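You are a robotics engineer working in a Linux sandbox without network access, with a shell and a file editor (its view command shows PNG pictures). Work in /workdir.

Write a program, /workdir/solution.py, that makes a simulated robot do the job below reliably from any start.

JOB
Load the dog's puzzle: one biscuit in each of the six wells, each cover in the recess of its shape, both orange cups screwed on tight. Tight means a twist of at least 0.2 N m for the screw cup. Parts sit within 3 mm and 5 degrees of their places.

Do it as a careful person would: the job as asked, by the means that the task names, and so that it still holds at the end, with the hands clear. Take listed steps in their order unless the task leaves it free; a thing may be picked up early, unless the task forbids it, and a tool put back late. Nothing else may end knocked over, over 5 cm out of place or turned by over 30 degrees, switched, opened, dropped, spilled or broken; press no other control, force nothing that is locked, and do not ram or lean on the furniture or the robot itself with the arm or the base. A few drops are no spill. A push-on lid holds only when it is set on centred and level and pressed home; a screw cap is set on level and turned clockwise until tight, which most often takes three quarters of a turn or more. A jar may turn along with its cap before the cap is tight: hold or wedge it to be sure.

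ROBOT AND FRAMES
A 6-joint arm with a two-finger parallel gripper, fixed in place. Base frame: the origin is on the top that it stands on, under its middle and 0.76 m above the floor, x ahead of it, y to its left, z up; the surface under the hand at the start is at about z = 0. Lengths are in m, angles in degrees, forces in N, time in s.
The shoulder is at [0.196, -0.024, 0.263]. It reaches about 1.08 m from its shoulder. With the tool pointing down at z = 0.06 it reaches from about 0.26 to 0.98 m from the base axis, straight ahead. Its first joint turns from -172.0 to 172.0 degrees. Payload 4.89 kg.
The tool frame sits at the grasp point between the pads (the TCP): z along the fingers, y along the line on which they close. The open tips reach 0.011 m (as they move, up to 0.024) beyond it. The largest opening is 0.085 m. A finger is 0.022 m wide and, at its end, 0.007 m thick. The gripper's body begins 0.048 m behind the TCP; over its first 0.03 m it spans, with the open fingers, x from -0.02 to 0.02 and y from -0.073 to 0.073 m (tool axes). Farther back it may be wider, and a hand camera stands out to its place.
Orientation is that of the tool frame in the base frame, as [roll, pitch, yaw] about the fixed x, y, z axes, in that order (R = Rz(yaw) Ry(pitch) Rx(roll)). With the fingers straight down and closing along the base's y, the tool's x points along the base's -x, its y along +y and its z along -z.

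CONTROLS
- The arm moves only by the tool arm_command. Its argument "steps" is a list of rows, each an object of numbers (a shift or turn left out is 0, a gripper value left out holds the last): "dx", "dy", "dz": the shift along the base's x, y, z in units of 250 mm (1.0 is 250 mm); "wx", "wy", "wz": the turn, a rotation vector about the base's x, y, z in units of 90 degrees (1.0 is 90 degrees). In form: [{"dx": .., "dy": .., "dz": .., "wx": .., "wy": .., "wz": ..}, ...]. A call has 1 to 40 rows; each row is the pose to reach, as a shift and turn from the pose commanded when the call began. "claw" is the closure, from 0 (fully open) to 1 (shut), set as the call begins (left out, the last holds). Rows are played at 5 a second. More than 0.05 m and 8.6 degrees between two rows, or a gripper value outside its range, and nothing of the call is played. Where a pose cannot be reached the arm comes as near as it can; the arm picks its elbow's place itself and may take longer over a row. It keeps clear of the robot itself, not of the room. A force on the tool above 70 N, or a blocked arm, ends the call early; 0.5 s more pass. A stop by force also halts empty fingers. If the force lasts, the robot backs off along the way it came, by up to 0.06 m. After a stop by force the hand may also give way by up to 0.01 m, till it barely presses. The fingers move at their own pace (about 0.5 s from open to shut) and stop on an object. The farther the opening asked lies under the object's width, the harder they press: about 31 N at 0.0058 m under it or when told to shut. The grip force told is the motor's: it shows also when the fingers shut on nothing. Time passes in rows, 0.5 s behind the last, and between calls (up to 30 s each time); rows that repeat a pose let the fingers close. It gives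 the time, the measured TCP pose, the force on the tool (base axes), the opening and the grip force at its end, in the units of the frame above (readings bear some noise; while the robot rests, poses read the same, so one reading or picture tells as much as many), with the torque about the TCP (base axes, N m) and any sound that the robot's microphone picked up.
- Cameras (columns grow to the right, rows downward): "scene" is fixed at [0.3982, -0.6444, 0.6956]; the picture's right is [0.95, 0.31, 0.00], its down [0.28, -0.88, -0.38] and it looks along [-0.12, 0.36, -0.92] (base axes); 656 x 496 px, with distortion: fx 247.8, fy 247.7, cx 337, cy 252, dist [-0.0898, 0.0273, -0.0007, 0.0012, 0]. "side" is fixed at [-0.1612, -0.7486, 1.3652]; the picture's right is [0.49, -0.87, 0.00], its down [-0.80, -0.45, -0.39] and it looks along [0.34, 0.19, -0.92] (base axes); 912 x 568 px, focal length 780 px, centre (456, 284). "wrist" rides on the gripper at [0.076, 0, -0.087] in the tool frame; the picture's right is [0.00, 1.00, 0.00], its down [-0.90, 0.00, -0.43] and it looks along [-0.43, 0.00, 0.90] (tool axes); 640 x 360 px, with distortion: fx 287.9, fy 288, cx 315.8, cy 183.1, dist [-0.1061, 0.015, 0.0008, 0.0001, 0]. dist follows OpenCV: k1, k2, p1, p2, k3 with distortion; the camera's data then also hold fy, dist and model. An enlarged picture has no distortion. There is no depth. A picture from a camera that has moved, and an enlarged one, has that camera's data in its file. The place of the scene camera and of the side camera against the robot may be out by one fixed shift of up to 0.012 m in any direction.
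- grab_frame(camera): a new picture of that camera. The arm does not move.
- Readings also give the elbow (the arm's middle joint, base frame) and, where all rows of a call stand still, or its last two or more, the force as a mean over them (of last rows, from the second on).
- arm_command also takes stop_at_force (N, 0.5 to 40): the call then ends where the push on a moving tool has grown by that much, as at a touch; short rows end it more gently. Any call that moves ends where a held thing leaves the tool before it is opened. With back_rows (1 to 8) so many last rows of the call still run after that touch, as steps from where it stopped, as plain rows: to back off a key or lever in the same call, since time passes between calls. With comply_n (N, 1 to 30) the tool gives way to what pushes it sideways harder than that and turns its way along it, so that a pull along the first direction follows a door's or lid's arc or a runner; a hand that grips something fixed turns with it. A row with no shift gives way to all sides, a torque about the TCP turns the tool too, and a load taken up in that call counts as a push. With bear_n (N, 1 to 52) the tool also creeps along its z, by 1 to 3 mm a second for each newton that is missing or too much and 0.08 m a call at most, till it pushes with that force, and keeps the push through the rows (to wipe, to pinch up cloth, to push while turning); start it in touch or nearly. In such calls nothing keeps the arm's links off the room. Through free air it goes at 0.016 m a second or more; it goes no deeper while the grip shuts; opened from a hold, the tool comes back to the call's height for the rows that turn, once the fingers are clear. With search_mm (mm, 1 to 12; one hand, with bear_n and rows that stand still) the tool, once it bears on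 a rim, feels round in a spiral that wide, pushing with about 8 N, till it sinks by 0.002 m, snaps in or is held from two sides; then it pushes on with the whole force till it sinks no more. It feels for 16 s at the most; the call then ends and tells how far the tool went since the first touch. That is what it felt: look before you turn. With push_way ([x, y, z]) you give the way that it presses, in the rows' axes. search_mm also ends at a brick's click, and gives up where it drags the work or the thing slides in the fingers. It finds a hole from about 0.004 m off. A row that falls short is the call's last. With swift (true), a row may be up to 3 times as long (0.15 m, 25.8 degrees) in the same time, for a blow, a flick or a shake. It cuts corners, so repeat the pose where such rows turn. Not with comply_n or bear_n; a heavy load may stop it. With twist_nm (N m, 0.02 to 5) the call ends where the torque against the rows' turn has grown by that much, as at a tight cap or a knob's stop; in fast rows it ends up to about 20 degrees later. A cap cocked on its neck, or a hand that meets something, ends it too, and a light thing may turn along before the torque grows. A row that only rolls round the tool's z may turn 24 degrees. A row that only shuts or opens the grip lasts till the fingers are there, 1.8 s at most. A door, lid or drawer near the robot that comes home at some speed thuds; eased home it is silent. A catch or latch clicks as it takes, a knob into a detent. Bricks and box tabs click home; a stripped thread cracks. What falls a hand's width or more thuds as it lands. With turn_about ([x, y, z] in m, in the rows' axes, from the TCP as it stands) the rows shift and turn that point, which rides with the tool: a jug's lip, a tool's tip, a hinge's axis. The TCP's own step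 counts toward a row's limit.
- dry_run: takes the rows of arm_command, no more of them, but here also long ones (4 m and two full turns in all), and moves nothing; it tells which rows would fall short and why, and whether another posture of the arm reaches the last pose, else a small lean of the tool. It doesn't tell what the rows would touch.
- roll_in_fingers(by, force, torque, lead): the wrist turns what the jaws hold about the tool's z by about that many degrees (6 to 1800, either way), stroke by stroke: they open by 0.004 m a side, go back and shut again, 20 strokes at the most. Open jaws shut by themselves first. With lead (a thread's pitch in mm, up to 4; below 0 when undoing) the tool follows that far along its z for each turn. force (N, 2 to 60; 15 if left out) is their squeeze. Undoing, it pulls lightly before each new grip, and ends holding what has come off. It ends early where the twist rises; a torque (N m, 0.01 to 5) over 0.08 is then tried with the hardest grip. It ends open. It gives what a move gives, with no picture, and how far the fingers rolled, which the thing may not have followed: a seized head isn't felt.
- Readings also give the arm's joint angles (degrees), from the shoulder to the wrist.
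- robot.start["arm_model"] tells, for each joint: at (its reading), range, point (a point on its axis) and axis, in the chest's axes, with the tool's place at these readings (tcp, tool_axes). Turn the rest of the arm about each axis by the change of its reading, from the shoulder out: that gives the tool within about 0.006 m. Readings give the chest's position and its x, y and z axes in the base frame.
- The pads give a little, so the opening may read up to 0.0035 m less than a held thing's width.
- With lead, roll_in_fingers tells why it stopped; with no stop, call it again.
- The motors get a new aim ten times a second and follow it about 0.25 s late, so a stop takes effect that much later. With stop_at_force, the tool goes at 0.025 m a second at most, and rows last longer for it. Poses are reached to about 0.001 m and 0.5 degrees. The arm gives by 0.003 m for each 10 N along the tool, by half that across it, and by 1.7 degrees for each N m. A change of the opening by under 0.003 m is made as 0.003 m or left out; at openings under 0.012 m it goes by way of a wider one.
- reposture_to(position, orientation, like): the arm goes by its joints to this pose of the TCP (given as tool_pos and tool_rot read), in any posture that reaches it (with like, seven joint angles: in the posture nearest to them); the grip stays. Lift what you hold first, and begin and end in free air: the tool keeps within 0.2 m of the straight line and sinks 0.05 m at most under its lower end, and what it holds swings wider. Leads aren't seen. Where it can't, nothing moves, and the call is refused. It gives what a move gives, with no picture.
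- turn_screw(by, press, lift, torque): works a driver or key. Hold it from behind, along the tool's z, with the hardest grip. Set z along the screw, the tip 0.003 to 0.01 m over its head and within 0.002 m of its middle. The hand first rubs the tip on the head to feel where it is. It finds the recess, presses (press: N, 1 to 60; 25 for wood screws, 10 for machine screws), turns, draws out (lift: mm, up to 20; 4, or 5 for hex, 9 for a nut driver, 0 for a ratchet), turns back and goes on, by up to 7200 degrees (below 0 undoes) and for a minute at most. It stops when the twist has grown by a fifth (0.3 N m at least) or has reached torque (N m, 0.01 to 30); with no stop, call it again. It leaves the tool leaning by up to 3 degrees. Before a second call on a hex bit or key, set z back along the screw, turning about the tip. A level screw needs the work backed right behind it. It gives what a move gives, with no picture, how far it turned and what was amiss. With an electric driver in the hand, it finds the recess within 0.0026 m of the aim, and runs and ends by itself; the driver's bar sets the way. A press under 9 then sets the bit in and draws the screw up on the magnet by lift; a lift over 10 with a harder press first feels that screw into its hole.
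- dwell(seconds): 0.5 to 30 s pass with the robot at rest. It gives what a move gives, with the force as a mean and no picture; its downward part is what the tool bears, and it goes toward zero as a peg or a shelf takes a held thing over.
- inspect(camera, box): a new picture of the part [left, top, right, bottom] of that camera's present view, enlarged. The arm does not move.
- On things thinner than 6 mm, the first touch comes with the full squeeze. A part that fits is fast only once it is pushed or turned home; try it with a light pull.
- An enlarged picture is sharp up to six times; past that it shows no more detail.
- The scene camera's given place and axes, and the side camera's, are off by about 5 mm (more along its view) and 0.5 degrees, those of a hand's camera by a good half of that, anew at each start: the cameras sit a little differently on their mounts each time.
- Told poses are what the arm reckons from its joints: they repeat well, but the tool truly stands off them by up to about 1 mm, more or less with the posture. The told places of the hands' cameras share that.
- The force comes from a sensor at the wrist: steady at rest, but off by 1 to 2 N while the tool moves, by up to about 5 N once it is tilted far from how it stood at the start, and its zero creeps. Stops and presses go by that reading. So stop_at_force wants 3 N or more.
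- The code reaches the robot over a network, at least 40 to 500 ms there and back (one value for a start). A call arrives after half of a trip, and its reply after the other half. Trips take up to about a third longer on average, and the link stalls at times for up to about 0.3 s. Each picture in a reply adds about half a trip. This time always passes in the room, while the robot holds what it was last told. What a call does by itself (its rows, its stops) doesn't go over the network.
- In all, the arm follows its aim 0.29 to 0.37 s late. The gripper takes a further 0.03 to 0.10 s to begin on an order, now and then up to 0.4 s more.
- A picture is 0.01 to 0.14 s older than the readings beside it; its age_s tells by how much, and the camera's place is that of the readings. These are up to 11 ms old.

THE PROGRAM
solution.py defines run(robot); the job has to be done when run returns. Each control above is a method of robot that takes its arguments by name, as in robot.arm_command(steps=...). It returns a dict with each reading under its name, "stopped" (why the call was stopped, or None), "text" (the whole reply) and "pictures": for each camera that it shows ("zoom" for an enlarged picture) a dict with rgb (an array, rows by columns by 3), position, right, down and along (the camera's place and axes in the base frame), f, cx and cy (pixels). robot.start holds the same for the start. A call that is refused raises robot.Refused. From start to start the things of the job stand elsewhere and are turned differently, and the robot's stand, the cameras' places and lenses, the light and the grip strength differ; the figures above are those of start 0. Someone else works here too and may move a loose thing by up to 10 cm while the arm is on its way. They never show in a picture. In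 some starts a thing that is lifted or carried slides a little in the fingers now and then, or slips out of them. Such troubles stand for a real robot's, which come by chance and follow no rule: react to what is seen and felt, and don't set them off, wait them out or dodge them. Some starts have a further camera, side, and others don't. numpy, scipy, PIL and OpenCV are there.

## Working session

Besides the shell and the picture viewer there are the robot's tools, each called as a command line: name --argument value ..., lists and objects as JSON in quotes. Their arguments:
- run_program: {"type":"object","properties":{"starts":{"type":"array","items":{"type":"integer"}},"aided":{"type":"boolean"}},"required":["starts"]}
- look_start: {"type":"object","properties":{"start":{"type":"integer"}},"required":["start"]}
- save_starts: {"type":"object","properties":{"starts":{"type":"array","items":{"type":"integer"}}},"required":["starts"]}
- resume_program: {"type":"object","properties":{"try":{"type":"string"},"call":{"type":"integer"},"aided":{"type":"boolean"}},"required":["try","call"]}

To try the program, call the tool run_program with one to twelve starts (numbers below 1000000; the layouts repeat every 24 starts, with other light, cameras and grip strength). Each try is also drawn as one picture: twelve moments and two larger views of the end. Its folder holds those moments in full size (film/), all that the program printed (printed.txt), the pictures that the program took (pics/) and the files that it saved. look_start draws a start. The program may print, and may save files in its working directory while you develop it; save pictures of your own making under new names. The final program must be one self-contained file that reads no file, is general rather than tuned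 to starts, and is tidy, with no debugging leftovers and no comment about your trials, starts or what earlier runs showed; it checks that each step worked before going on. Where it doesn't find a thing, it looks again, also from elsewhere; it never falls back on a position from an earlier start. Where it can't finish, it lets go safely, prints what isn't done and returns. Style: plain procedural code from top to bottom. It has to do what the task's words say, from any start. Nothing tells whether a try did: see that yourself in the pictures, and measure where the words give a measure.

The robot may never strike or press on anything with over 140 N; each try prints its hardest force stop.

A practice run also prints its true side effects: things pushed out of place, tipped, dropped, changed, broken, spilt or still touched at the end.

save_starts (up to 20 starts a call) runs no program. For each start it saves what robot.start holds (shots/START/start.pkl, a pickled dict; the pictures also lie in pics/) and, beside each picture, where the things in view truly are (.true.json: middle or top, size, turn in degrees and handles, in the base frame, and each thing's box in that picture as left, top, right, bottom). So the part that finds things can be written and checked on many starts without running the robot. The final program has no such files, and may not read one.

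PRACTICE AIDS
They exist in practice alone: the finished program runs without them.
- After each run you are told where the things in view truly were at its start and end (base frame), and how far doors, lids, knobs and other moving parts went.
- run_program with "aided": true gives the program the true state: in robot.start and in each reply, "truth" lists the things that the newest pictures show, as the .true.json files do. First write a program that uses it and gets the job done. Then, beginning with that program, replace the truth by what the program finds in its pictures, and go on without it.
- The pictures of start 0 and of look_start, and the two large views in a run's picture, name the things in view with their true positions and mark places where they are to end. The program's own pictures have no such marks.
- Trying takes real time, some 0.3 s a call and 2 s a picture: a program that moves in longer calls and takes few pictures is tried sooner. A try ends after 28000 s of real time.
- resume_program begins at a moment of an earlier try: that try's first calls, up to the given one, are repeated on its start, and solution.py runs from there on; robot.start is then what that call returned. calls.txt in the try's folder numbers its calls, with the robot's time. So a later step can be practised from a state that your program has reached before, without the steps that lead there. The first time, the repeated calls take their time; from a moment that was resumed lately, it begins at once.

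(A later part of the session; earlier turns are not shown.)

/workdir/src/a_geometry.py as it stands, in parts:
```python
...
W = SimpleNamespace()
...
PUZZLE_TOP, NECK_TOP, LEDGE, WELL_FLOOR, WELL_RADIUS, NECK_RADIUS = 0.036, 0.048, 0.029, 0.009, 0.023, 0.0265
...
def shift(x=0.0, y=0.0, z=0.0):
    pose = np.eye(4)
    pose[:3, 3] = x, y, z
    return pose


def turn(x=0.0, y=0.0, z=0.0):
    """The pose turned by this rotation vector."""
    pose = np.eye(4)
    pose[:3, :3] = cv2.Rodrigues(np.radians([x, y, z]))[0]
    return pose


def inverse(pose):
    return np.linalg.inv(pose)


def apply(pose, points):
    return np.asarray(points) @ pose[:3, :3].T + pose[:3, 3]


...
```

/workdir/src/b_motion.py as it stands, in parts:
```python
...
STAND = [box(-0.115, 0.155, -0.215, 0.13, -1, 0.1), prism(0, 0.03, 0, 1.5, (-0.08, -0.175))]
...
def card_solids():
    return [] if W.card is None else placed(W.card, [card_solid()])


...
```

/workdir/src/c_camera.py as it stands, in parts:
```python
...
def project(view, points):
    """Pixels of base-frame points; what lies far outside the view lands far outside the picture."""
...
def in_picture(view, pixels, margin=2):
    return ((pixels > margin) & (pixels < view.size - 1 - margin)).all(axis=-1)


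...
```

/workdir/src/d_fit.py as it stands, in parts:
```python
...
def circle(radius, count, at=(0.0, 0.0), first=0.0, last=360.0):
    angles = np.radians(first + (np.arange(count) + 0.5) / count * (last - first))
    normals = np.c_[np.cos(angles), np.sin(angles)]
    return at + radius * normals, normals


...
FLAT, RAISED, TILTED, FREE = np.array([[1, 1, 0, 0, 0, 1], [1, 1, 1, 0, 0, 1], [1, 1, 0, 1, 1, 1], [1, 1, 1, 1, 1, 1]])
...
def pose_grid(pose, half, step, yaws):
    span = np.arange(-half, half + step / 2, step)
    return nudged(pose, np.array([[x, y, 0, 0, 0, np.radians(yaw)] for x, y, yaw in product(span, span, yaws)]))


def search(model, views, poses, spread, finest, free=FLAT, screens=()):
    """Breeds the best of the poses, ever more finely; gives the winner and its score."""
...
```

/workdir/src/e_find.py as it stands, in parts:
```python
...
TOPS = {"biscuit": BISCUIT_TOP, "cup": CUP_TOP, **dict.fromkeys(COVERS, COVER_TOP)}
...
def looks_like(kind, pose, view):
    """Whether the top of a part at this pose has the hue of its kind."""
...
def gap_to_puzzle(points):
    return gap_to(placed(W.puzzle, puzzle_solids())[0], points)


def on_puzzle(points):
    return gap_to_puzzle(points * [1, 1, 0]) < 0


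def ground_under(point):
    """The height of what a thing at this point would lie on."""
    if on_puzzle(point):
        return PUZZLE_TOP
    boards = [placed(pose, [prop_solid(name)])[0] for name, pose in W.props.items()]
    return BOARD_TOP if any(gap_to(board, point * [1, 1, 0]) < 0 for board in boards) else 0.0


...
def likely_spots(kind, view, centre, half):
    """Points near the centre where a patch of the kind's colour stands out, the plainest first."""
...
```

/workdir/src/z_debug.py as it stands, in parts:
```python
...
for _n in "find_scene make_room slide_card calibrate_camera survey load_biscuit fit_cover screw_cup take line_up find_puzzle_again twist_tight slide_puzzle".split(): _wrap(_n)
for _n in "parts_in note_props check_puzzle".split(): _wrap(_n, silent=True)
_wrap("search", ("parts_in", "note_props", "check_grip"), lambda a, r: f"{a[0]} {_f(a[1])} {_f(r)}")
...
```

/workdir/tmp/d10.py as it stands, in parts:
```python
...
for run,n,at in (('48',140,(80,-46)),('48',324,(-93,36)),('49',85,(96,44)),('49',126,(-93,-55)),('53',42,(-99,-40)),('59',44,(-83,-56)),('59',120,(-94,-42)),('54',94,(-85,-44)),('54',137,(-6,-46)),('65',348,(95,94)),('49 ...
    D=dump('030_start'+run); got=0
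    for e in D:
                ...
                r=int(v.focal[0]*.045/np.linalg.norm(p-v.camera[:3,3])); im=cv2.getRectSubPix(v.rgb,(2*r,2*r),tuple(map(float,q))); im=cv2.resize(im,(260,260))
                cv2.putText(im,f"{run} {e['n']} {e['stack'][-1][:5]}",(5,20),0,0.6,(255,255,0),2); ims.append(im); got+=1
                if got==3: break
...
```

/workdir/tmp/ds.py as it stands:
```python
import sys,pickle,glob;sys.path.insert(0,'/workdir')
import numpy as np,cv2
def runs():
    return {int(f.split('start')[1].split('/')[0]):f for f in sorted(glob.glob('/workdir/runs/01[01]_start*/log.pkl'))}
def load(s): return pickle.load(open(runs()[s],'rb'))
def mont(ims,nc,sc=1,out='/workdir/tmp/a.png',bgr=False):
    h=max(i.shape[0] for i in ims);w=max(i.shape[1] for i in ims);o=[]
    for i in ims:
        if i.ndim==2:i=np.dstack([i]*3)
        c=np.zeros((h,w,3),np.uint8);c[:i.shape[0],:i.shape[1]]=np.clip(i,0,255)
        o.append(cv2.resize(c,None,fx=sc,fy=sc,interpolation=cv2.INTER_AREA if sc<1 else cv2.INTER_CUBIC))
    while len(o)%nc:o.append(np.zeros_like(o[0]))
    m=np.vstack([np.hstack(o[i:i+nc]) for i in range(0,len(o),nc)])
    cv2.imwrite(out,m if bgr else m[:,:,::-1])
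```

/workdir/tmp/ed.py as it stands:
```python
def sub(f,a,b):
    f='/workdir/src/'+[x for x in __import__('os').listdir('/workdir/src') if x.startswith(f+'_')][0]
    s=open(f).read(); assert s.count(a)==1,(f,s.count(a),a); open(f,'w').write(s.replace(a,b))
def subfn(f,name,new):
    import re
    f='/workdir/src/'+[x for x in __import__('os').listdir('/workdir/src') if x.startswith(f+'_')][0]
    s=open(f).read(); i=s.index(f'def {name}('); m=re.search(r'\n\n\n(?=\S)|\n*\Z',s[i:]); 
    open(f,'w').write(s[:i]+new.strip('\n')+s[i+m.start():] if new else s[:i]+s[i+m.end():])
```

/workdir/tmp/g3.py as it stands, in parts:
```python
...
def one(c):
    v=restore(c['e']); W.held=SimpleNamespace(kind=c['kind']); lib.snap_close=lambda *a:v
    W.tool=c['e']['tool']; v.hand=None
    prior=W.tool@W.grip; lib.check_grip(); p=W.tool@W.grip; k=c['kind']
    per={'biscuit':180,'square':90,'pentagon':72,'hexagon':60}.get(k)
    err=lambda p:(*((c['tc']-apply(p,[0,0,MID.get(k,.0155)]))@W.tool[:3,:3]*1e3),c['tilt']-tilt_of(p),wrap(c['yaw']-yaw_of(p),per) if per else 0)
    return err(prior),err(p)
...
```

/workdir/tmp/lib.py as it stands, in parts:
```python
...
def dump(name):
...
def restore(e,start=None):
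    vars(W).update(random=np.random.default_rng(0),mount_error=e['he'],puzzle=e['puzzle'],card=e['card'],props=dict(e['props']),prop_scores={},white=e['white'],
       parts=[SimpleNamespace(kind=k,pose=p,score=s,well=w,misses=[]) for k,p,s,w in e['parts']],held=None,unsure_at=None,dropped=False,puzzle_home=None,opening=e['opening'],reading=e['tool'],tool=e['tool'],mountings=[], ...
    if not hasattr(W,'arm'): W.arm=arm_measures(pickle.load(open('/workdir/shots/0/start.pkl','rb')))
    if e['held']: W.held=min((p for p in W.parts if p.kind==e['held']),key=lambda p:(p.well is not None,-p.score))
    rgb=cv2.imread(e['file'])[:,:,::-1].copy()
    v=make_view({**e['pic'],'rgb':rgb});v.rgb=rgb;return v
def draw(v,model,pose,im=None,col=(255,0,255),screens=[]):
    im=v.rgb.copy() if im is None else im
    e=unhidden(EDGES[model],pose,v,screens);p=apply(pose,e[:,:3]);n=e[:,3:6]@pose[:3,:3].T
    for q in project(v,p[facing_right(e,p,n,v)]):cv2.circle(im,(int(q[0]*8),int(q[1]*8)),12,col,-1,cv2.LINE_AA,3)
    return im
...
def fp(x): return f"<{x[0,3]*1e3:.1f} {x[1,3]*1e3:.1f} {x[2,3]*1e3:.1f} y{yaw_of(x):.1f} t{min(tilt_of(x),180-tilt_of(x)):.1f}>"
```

```bash
cd /workdir; cp -r src tmp/src_030
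python - <<'E'
import sys; sys.path.insert(0,'tmp')
from ed import *
subfn('e','parts_in','''
def sightings(kind, view, centre, half):
    """Level poses where a part of this kind might lie; by the puzzle's edge it may lie on top or below."""
    eye = view.camera[:3, 3]
    for spot in likely_spots(kind, view, centre, half)[:24 if kind == "biscuit" else 5]:
        for ground in {ground_under(spot), PUZZLE_TOP}:
            place = spot + (eye - spot) * (ground + TOPS[kind] - spot[2]) / (eye - spot)[2]
            if ground == ground_under(spot) or on_puzzle(place):
                yield shift(place[0], place[1], ground)


def parts_in(view, kind, centre, half):
    """The parts of this kind that the view shows near the centre, each with its score."""
    found, screens = [], STAND + card_solids()
    for pose in sightings(kind, view, centre, half):
        # The wells and their painted outlines can pass for parts, so more is asked of a part on the puzzle.
        least = (0.3 if kind == "biscuit" else 0.42) + 0.09 * (pose[2, 3] == PUZZLE_TOP)
        poses = pose_grid(pose, 0.009, 0.003, range(0, 180, 12))
        pose, score = search(kind, [view], poses, 0.003, 0.0015, screens=screens)
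        if score > least / 3:
            pose, score = search(kind, [view], tilts_of(pose, kind), 0.0025, 0.0008, TILTED, screens)
        if score > least and looks_like(kind, pose, view) and gap_to_puzzle(apply(pose, [0, 0, TOPS[kind]])) > 0.005:
            found.append(SimpleNamespace(kind=kind, pose=pose, score=score, well=None, misses=[]))
    return found
''')
E
cd tmp; cat > d11.py <<'E'
from lib import *
import lib
if len(sys.argv)>1: exec(open(sys.argv[1]).read(),vars(lib))
ims=[]
for run,n,at,kind in (('65',348,(95,94,43),'biscuit'),('53',446,(32,129,30),'pentagon'),('59',691,(157,-38,42),'hexagon'),('48',687,(158,-45,32),'hexagon'),('53',537,(-115,21,63),'round')):
    D=dump('030_start'+run); got=0
    for e in D:
        if e['n']>n and 'file' in e and e['stack'][-1] in('survey',):
            v=restore(e); p=apply(W.puzzle,np.array(at)/1e3); q=project(v,p)
            if in_picture(v,q,40):
                F=[f for f in lib.parts_in(v,kind,p,.12) if np.linalg.norm((f.pose[:3,3]-p)[:2])<.05]
                print(run,e['n'],kind,(p*1e3).round(),[(fp(f.pose),round(f.score,2)) for f in F])
                im=v.rgb
                for f in F: im=draw(v,kind,f.pose,im.copy())
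                r=int(v.focal[0]*.06/np.linalg.norm(p-v.camera[:3,3])); im=cv2.getRectSubPix(im,(2*r,2*r),tuple(map(float,q))); im=cv2.resize(im,(260,260))
                cv2.putText(im,f"{run} {e['n']}",(5,20),0,0.6,(255,255,0),2); ims.append(im); got+=1
                if got==5: break
    ims+=[np.zeros((260,260,3),np.uint8)]*(5-got)
mont(ims,5,1.0)
E
cat > v2.py <<'E'
def tilts_of(pose, kind):
    top, angles = shift(z=TOPS[kind]), (15, 30, 42) if kind == "biscuit" else (8, 16, 28, 40)
    leans = [(0, 0)] + [angle * way for angle in angles for way in circle(1, 8)[0]]
    return np.array([pose @ top @ shift(*offset) @ turn(*lean) @ inverse(top) for lean in leans
                     for offset in product((-0.003, 0, 0.003), repeat=2)])
E
python d11.py; python d11.py v2.py
```

```text
65 355 biscuit [559. -39.  42.] [('<552.9 -29.0 0.4 y46.3 t15.3>', np.float64(0.44)), ('<557.6 -36.4 36.4 y46.5 t11.8>', np.float64(0.61))]
65 390 biscuit [560. -39.  43.] [('<579.1 -70.1 36.4 y132.3 t18.5>', np.float64(0.41))]
65 394 biscuit [560. -39.  43.] []
65 400 biscuit [560. -39.  43.] [('<560.8 -19.7 3.1 y43.2 t24.1>', np.float64(0.58)), ('<558.3 -38.3 36.0 y49.7 t7.2>', np.float64(0.59)), ('<559.9 -19.5 0.4 y44.9 t19.4>', np.float64(0.58))]
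65 403 biscuit [560. -39.  43.] [('<581.7 -66.6 36.4 y131.7 t21.4>', np.float64(0.44))]
53 449 pentagon [ 173. -611.   30.] []
53 452 pentagon [ 173. -611.   30.] [('<169.9 -591.9 0.3 y124.9 t34.9>', np.float64(0.68))]
53 455 pentagon [ 173. -611.   30.] []
53 462 pentagon [ 173. -611.   30.] []
53 468 pentagon [ 173. -611.   30.] []
59 694 hexagon [719. 240.  42.] []
59 697 hexagon [719. 240.  42.] []
59 700 hexagon [719. 240.  42.] []
59 707 hexagon [719. 240.  42.] [('<721.4 237.8 0.1 y156.4 t9.8>', np.float64(0.43))]
59 710 hexagon [719. 240.  42.] []
48 690 hexagon [ 298. -669.   32.] []
48 693 hexagon [ 298. -669.   32.] []
48 696 hexagon [ 298. -669.   32.] []
48 706 hexagon [ 298. -669.   32.] []
48 722 hexagon [ 298. -669.   32.] [('<281.0 -664.7 0.3 y49.8 t26.2>', np.float64(0.46))]
53 540 round [ 352. -576.   63.] [('<345.7 -582.0 36.3 y117.3 t27.5>', np.float64(0.57))]
53 543 round [ 352. -576.   63.] []
53 547 round [ 352. -576.   63.] []
53 553 round [ 352. -576.   63.] [('<351.1 -581.3 36.3 y86.2 t18.6>', np.float64(0.52))]
53 556 round [ 352. -576.   63.] []
65 355 biscuit [559. -39.  42.] [('<552.9 -29.0 0.4 y46.3 t15.3>', np.float64(0.44)), ('<557.6 -36.4 36.4 y46.5 t11.8>', np.float64(0.61))]
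65 390 biscuit [560. -39.  43.] [('<579.1 -70.1 36.4 y132.3 t18.5>', np.float64(0.41))]
65 394 biscuit [560. -39.  43.] []
65 400 biscuit [560. -39.  43.] [('<560.8 -19.7 3.1 y43.2 t24.1>', np.float64(0.58)), ('<558.3 -38.3 36.0 y49.7 t7.2>', np.float64(0.59)), ('<559.9 -19.5 0.4 y44.9 t19.4>', np.float64(0.58))]
65 403 biscuit [560. -39.  43.] [('<581.7 -66.6 36.4 y131.7 t21.4>', np.float64(0.44))]
53 449 pentagon [ 173. -611.   30.] [('<175.9 -606.4 2.1 y120.3 t36.8>', np.float64(0.42))]
53 452 pentagon [ 173. -611.   30.] [('<170.7 -592.5 2.1 y123.1 t38.5>', np.float64(0.71))]
53 455 pentagon [ 173. -611.   30.] []
53 462 pentagon [ 173. -611.   30.] []
53 468 pentagon [ 173. -611.   30.] []
59 694 hexagon [719. 240.  42.] []
59 697 hexagon [719. 240.  42.] []
59 700 hexagon [719. 240.  42.] []
59 707 hexagon [719. 240.  42.] [('<721.4 237.8 0.1 y156.4 t9.8>', np.float64(0.43))]
59 710 hexagon [719. 240.  42.] []
48 690 hexagon [ 298. -669.   32.] []
48 693 hexagon [ 298. -669.   32.] [('<294.0 -654.0 0.3 y65.4 t19.7>', np.float64(0.62))]
48 696 hexagon [ 298. -669.   32.] []
48 706 hexagon [ 298. -669.   32.] []
48 722 hexagon [ 298. -669.   32.] [('<279.4 -662.3 1.1 y44.7 t31.3>', np.float64(0.49))]
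53 540 round [ 352. -576.   63.] [('<345.7 -582.0 37.1 y120.4 t28.0>', np.float64(0.59))]
53 543 round [ 352. -576.   63.] []
53 547 round [ 352. -576.   63.] []
53 553 round [ 352. -576.   63.] [('<350.8 -580.9 37.1 y83.4 t23.6>', np.float64(0.52))]
53 556 round [ 352. -576.   63.] []
```

View /workdir/tmp/a.png

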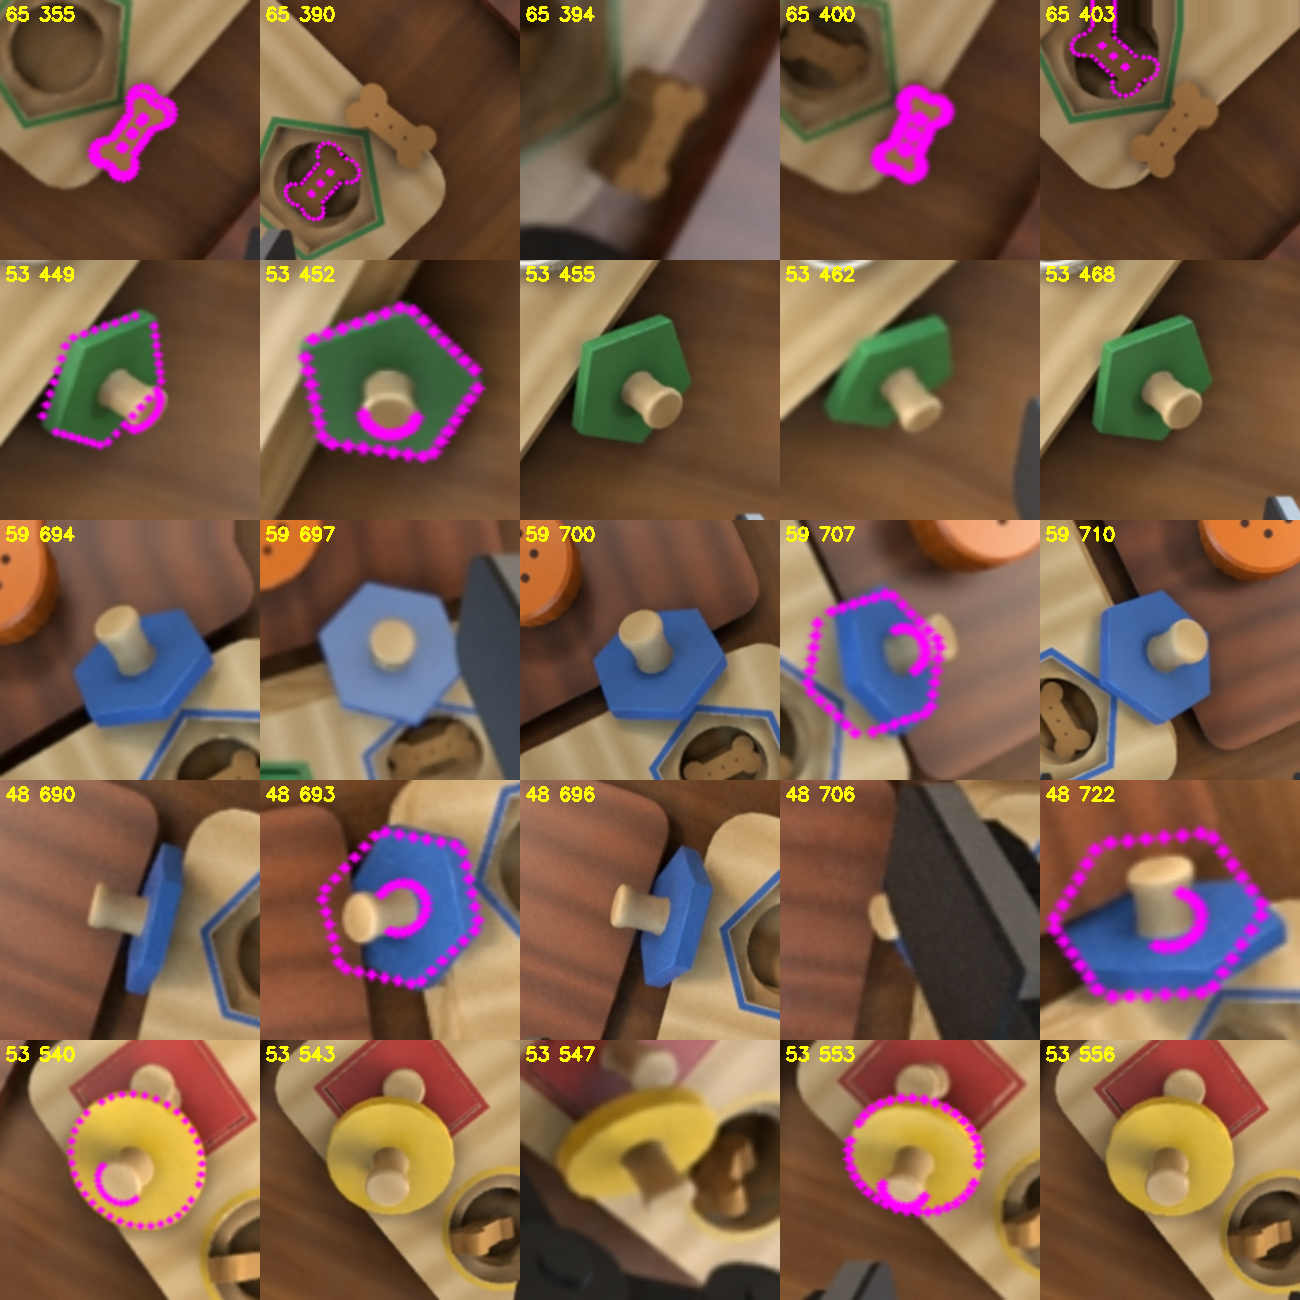

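```bash
cd /workdir; wc -l src/*; cat src/h_job.py
```

```text
  171 src/a_geometry.py
  273 src/b_motion.py
   73 src/c_camera.py
  225 src/d_fit.py
  324 src/e_find.py
  182 src/f_grasp.py
  127 src/g_card.py
  264 src/h_job.py
   85 src/z_debug.py
 1724 total
# ---------------------------------------------------------------- loading the puzzle

TIGHT_TWIST = 0.32


def line_up(goals_now):
    """Carries the held part over its place and measures both again till they agree.

    goals_now gives the tool poses that would put the part in its place; the chosen one is returned.
    """
    def over(goal):
        return shift(z=CARRY_HEIGHT + 0.001 - (goal @ W.grip)[2, 3]) @ goal

    def awkwardness(goal):
        return 180 - tilt_of(goal) + 2 * tilt_of(goal @ W.grip) + 0.1 * wrist_turn(goal)

    just_found = False
    for _ in range(5):
        spheres, solids = hand_spheres(W.hold.opening), obstacles()
        for goal in sorted(goals_now(), key=awkwardness):
            if clearance(shift(z=0.008) @ goal, spheres, solids) > 0 and travel(over(goal), then=[goal]):
                break
        else:
            W.unsure_at = W.puzzle[:3, 3]
            raise Failed(f"there is no clear way to bring the {W.held.kind} to its place")
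        check_grip()
        if not check_puzzle() and not just_found:
            find_puzzle_again()
            just_found = True
            continue
        for better in goals_now():
            if distance(better, goal) < 0.006 and angle_between(better, goal) < 5:
                follow(line(W.tool, shift(z=0.014) @ better, 0.008, 2.0))
                return better
    raise Failed(f"the {W.held.kind} could not be lined up with its place")


def lower_into(goals_now, slack):
    """Lowers the held part till it is within `slack` of the depth of its place, feeling for the hole if need be."""
    for _ in range(4):
        goal = line_up(goals_now)
        feel_to(goal, 4.0)
        if W.tool[2, 3] - goal[2, 3] > slack:
            note(W.robot.arm_command(steps=[{}] * 3, bear_n=8, search_mm=4, push_way=[0, 0, -1]))
        if W.tool[2, 3] - goal[2, 3] < slack:
            return
        rise(0.02)
    raise Failed(f"the {W.held.kind} would not go into its place")


def top_over(well, height):
    """Touches what sits on a well with the shut fingers; gives how far its top is over this height."""
    pose = reach_over(well, height, 0.0)
    feel_to(shift(z=-0.006) @ pose, 3.0)
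    top = W.tool[2, 3] - pose[2, 3]
    rise(0.025)
    return top


def holds_biscuit(well, faintest):
    """Looks straight into a well, and notes the biscuit if one lies in it.

    The floor of an empty well shows only soft shadows. A biscuit has small dark dots or, if it lies upside down,
    at least an outline sharper than `faintest`.
    """
    def near_well():
        return [part for part in loose("biscuit") if np.linalg.norm((part.pose - floor)[:2, 3]) < 0.03]

    look_into(well)
    floor = well_pose(well, WELL_FLOOR)
    view = snap_close(floor[:3, 3], 0.034)
    x, y = np.meshgrid(*[np.linspace(-0.02, 0.02, 161)] * 2)
    grey = sample(view.image, project(view, apply(floor, np.dstack([x, y, np.full_like(x, BISCUIT_TOP)])))).mean(axis=2)
    dots = cv2.GaussianBlur(grey, (0, 0), 4) - cv2.GaussianBlur(grey, (0, 0), 2)
    edges = abs(cv2.GaussianBlur(grey, (0, 0), 3) - cv2.GaussianBlur(grey, (0, 0), 1.5))
    if dots[np.hypot(x, y) < 0.013].max() < 0.088 and np.percentile(edges[np.hypot(x, y) < 0.0175], 95) < faintest:
        return False
    pose, _ = search("sunk biscuit", [view], pose_grid(floor, 0.004, 0.001, range(0, 180, 4)), 0.0012, 0.0005)
    if refine("sunk biscuit", [view], pose, 0.001)[1] < 0.6:
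        survey(floor[:3, 3], 0.2)
        if any(measure_part(part, [close_look(part)]) for part in near_well()):
            return False
    for part in near_well():
        forget(part)
    W.parts.append(SimpleNamespace(kind="biscuit", pose=pose, score=1.0, well=well, misses=[]))
    return True


def part_in(well, kind):
    return next((part for part in W.parts if part.kind == kind and part.well == well), None)


def centre_biscuit(well):
    """Draws a biscuit that has bounced aside to the middle of its well, under a light touch of the shut fingers."""
    for _ in range(3):
        biscuit = part_in(well, "biscuit")
        aside = (biscuit.pose - well_pose(well, 0))[:2, 3]
        if np.linalg.norm(aside) < 0.0023:
            return
        top = shift(*aside / 2) @ reach_over(well, WELL_FLOOR + BISCUIT_TOP, 0.0)
        follow(line(W.tool, shift(z=0.012) @ top, 0.01))
        if feel_to(shift(z=-0.003) @ top, 3.0):
            follow(line(W.tool, shift(*-aside) @ W.tool, 0.001), bear_n=3)
        rise(0.04)
        forget(biscuit)
        if not holds_biscuit(well, 0.013):
            raise Failed("the biscuit does not lie in its well")


def load_biscuit(well):
    def goals_now():
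        """The biscuit over the middle of the well, and the finger tips just over what they are too wide for."""
        rim = NECK_TOP if well in NECKS else LEDGE if W.hold is BY_WAIST else PUZZLE_TOP
        middle, tip = apply(W.grip, [0, 0, BISCUIT_TOP / 2]), tip_reach(W.opening)
        goals = []
        for yaw, lean in product(range(0, 360, 30), range(-64, 65, 8)):
            pose = turn(z=yaw) @ turn(y=lean) @ POINTING_DOWN @ shift(*-middle)
            lowest = apply(pose, [[x, 0, tip] for x in (-HALF_FINGER, HALF_FINGER)])[:, 2].min()
            goals.append(well_pose(well, rim + 0.001 - lowest) @ pose)
        return [goal for goal in goals if tilt_of(goal @ W.grip) < 36]

    dropped = W.dropped
    if not (dropped and holds_biscuit(well, 0.024)):
        take("biscuit")
        lower_into(goals_now, 0.0025)
        W.dropped = True
        let_fall()
        set_opening(W.hold.opening)
        draw_back()
        if not holds_biscuit(well, 0.013):
            raise Failed("the biscuit does not lie in its well")
        W.unsure_at = None
    centre_biscuit(well)
    W.dropped = dropped


def fit_cover(kind):
    def goals_now():
        sides = COVERS[kind][0] or 12
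        return [well_pose(kind, LEDGE - 0.002) @ turn(z=360 * side / sides) @ inverse(W.grip) for side in range(sides)]

    take(kind)
    cover = W.held
    lower_into(goals_now, 0.005)
    release()
    if not -0.003 < top_over(kind, LEDGE + KNOB_TOP) < 0.0022:
        raise Failed("the cover does not sit down in its recess")
    cover.well = kind


def twist_tight():
    """Turns the cup in small steps, bearing on it to hold the puzzle, till the wrist reads a tight twist."""
    twist = 0.0
    set_opening(0.0)
    if abs(W.opening - BY_RIM.width) < 0.004:
        note(W.robot.arm_command(steps=[{}] * 3, bear_n=10))
        slack = W.reply["moment"][2]
        for _ in range(16):
            note(W.robot.arm_command(steps=[{"wz": -3 / 90}] * 3, bear_n=10))
            twist = W.reply["moment"][2] - slack
            if twist > TIGHT_TWIST or W.reply["stopped"]:
                break
    set_opening(BY_RIM.opening)
    draw_back()
    return twist > TIGHT_TWIST


def roll_cup(neck, cup, degrees):
    """Rolls the cup on its neck till the twist rises or, turned the other way, till it comes off."""
    if feel_to(reach_over(neck, cup.pose[2, 3] - W.puzzle[2, 3] + BY_RIM.height + 0.002, BY_RIM.opening)):
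        draw_back()
        raise Failed("the fingers met something beside the cup")
    limit = {"torque": 0.14} if degrees > 0 else {}
    note(W.robot.roll_in_fingers(by=degrees, force=25, lead=CUP_PITCH_MM * int(np.sign(degrees)), **limit))


def screw_cup(neck):
    def goals_now():
        return [well_pose(neck, NECK_TOP - 0.008) @ turn(z=yaw) @ inverse(W.grip) for yaw in range(0, 360, 30)]

    cup = part_in(neck, "cup")
    if cup is None:
        take("cup")
        cup = W.held
        lower_into(goals_now, 0.005)
        cup.well = neck
        release()
    else:
        look_into(neck)
    roll_cup(neck, cup, 720)
    cup.pose = well_pose(neck, CUP_HOME)
    tight = twist_tight()
    check_puzzle()
    top = top_over(neck, CUP_HOME + CUP_TOP)
    if tight and abs(top) < 0.0018:
        return
    cup.pose = well_pose(neck, CUP_HOME + top)
    if tight or top > 0.0065:
        roll_cup(neck, cup, -720)
        set_opening(BY_RIM.opening)
    if tight or not -0.004 < top < 0.0065:
        cup.well = None
    raise Failed("the cup is not screwed down tight")


def screw_last_cup(neck):
    """The puzzle is slid by this neck, so it goes back to its own place before the neck is capped."""
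    put_puzzle_back()
    screw_cup(neck)


def attempt(step, well, tries=7):
    """Does one step of the job, beginning it anew after a mishap; tells whether it worked."""
    for _ in range(tries):
        try:
            tidy_hand()
            bring_in_reach(well)
            step(well)
            return True
        except (Failed, W.robot.Refused) as trouble:
            print(f"At the {well} well: {trouble}.")
            if isinstance(trouble, Missing):
                break
    return False


def load_puzzle(undone):
    """Does the steps in the order that the card gives, striking each from `undone` once it is checked."""
    find_scene()
    make_room()
    calibrate_camera()
    for place in lookouts()[:2]:
        survey(place, 0.36, props=True)
    # The wells farthest from the biscuits come first, so that no biscuit is carried over a full well.
    source = np.median([part.pose[:3, 3] for part in loose("biscuit")[:6]] or [W.arm.axis], axis=0)
    wells = sorted(WELLS, key=lambda well: -np.linalg.norm(well_pose(well, 0)[:3, 3] - source))
    for well in wells + wells:
        if ("biscuit", well) in undone and attempt(load_biscuit, well):
            undone.remove(("biscuit", well))
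    for well in COVERS:
        if ("biscuit", well) not in undone and attempt(fit_cover, well):
            undone.remove(("cover", well))
    inner, outer = sorted(NECKS, key=lambda neck: range_of(neck, W.puzzle))
    for well, step in ((inner, screw_cup), (outer, screw_last_cup)):
        if ("biscuit", well) not in undone and attempt(step, well):
            undone.remove(("cup", well))


def run(robot):
    vars(W).update(robot=robot, arm=arm_measures(robot.start), random=np.random.default_rng(0), mountings=[],
                   mount_error=np.eye(4), puzzle=None, puzzle_home=None, card=None, card_home=None, props={},
                   prop_scores={}, parts=[], held=None, unsure_at=None, dropped=False)
    note(robot.start)
    W.lens = make_view(robot.start["pictures"]["wrist"])
    undone = [(thing, well) for well in WELLS for thing in ("biscuit", "cup" if well in NECKS else "cover")]
    for step in (lambda: load_puzzle(undone), tidy_hand, put_card_back, lambda: rise(0.06)):
        try:
            step()
        except (Failed, robot.Refused) as trouble:
            print(f"Stopped: {trouble}.")
    for thing, well in undone:
        print(f"Not done: the {thing} of the {well} well.")
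    if not undone:
        print("The puzzle is loaded.")
```

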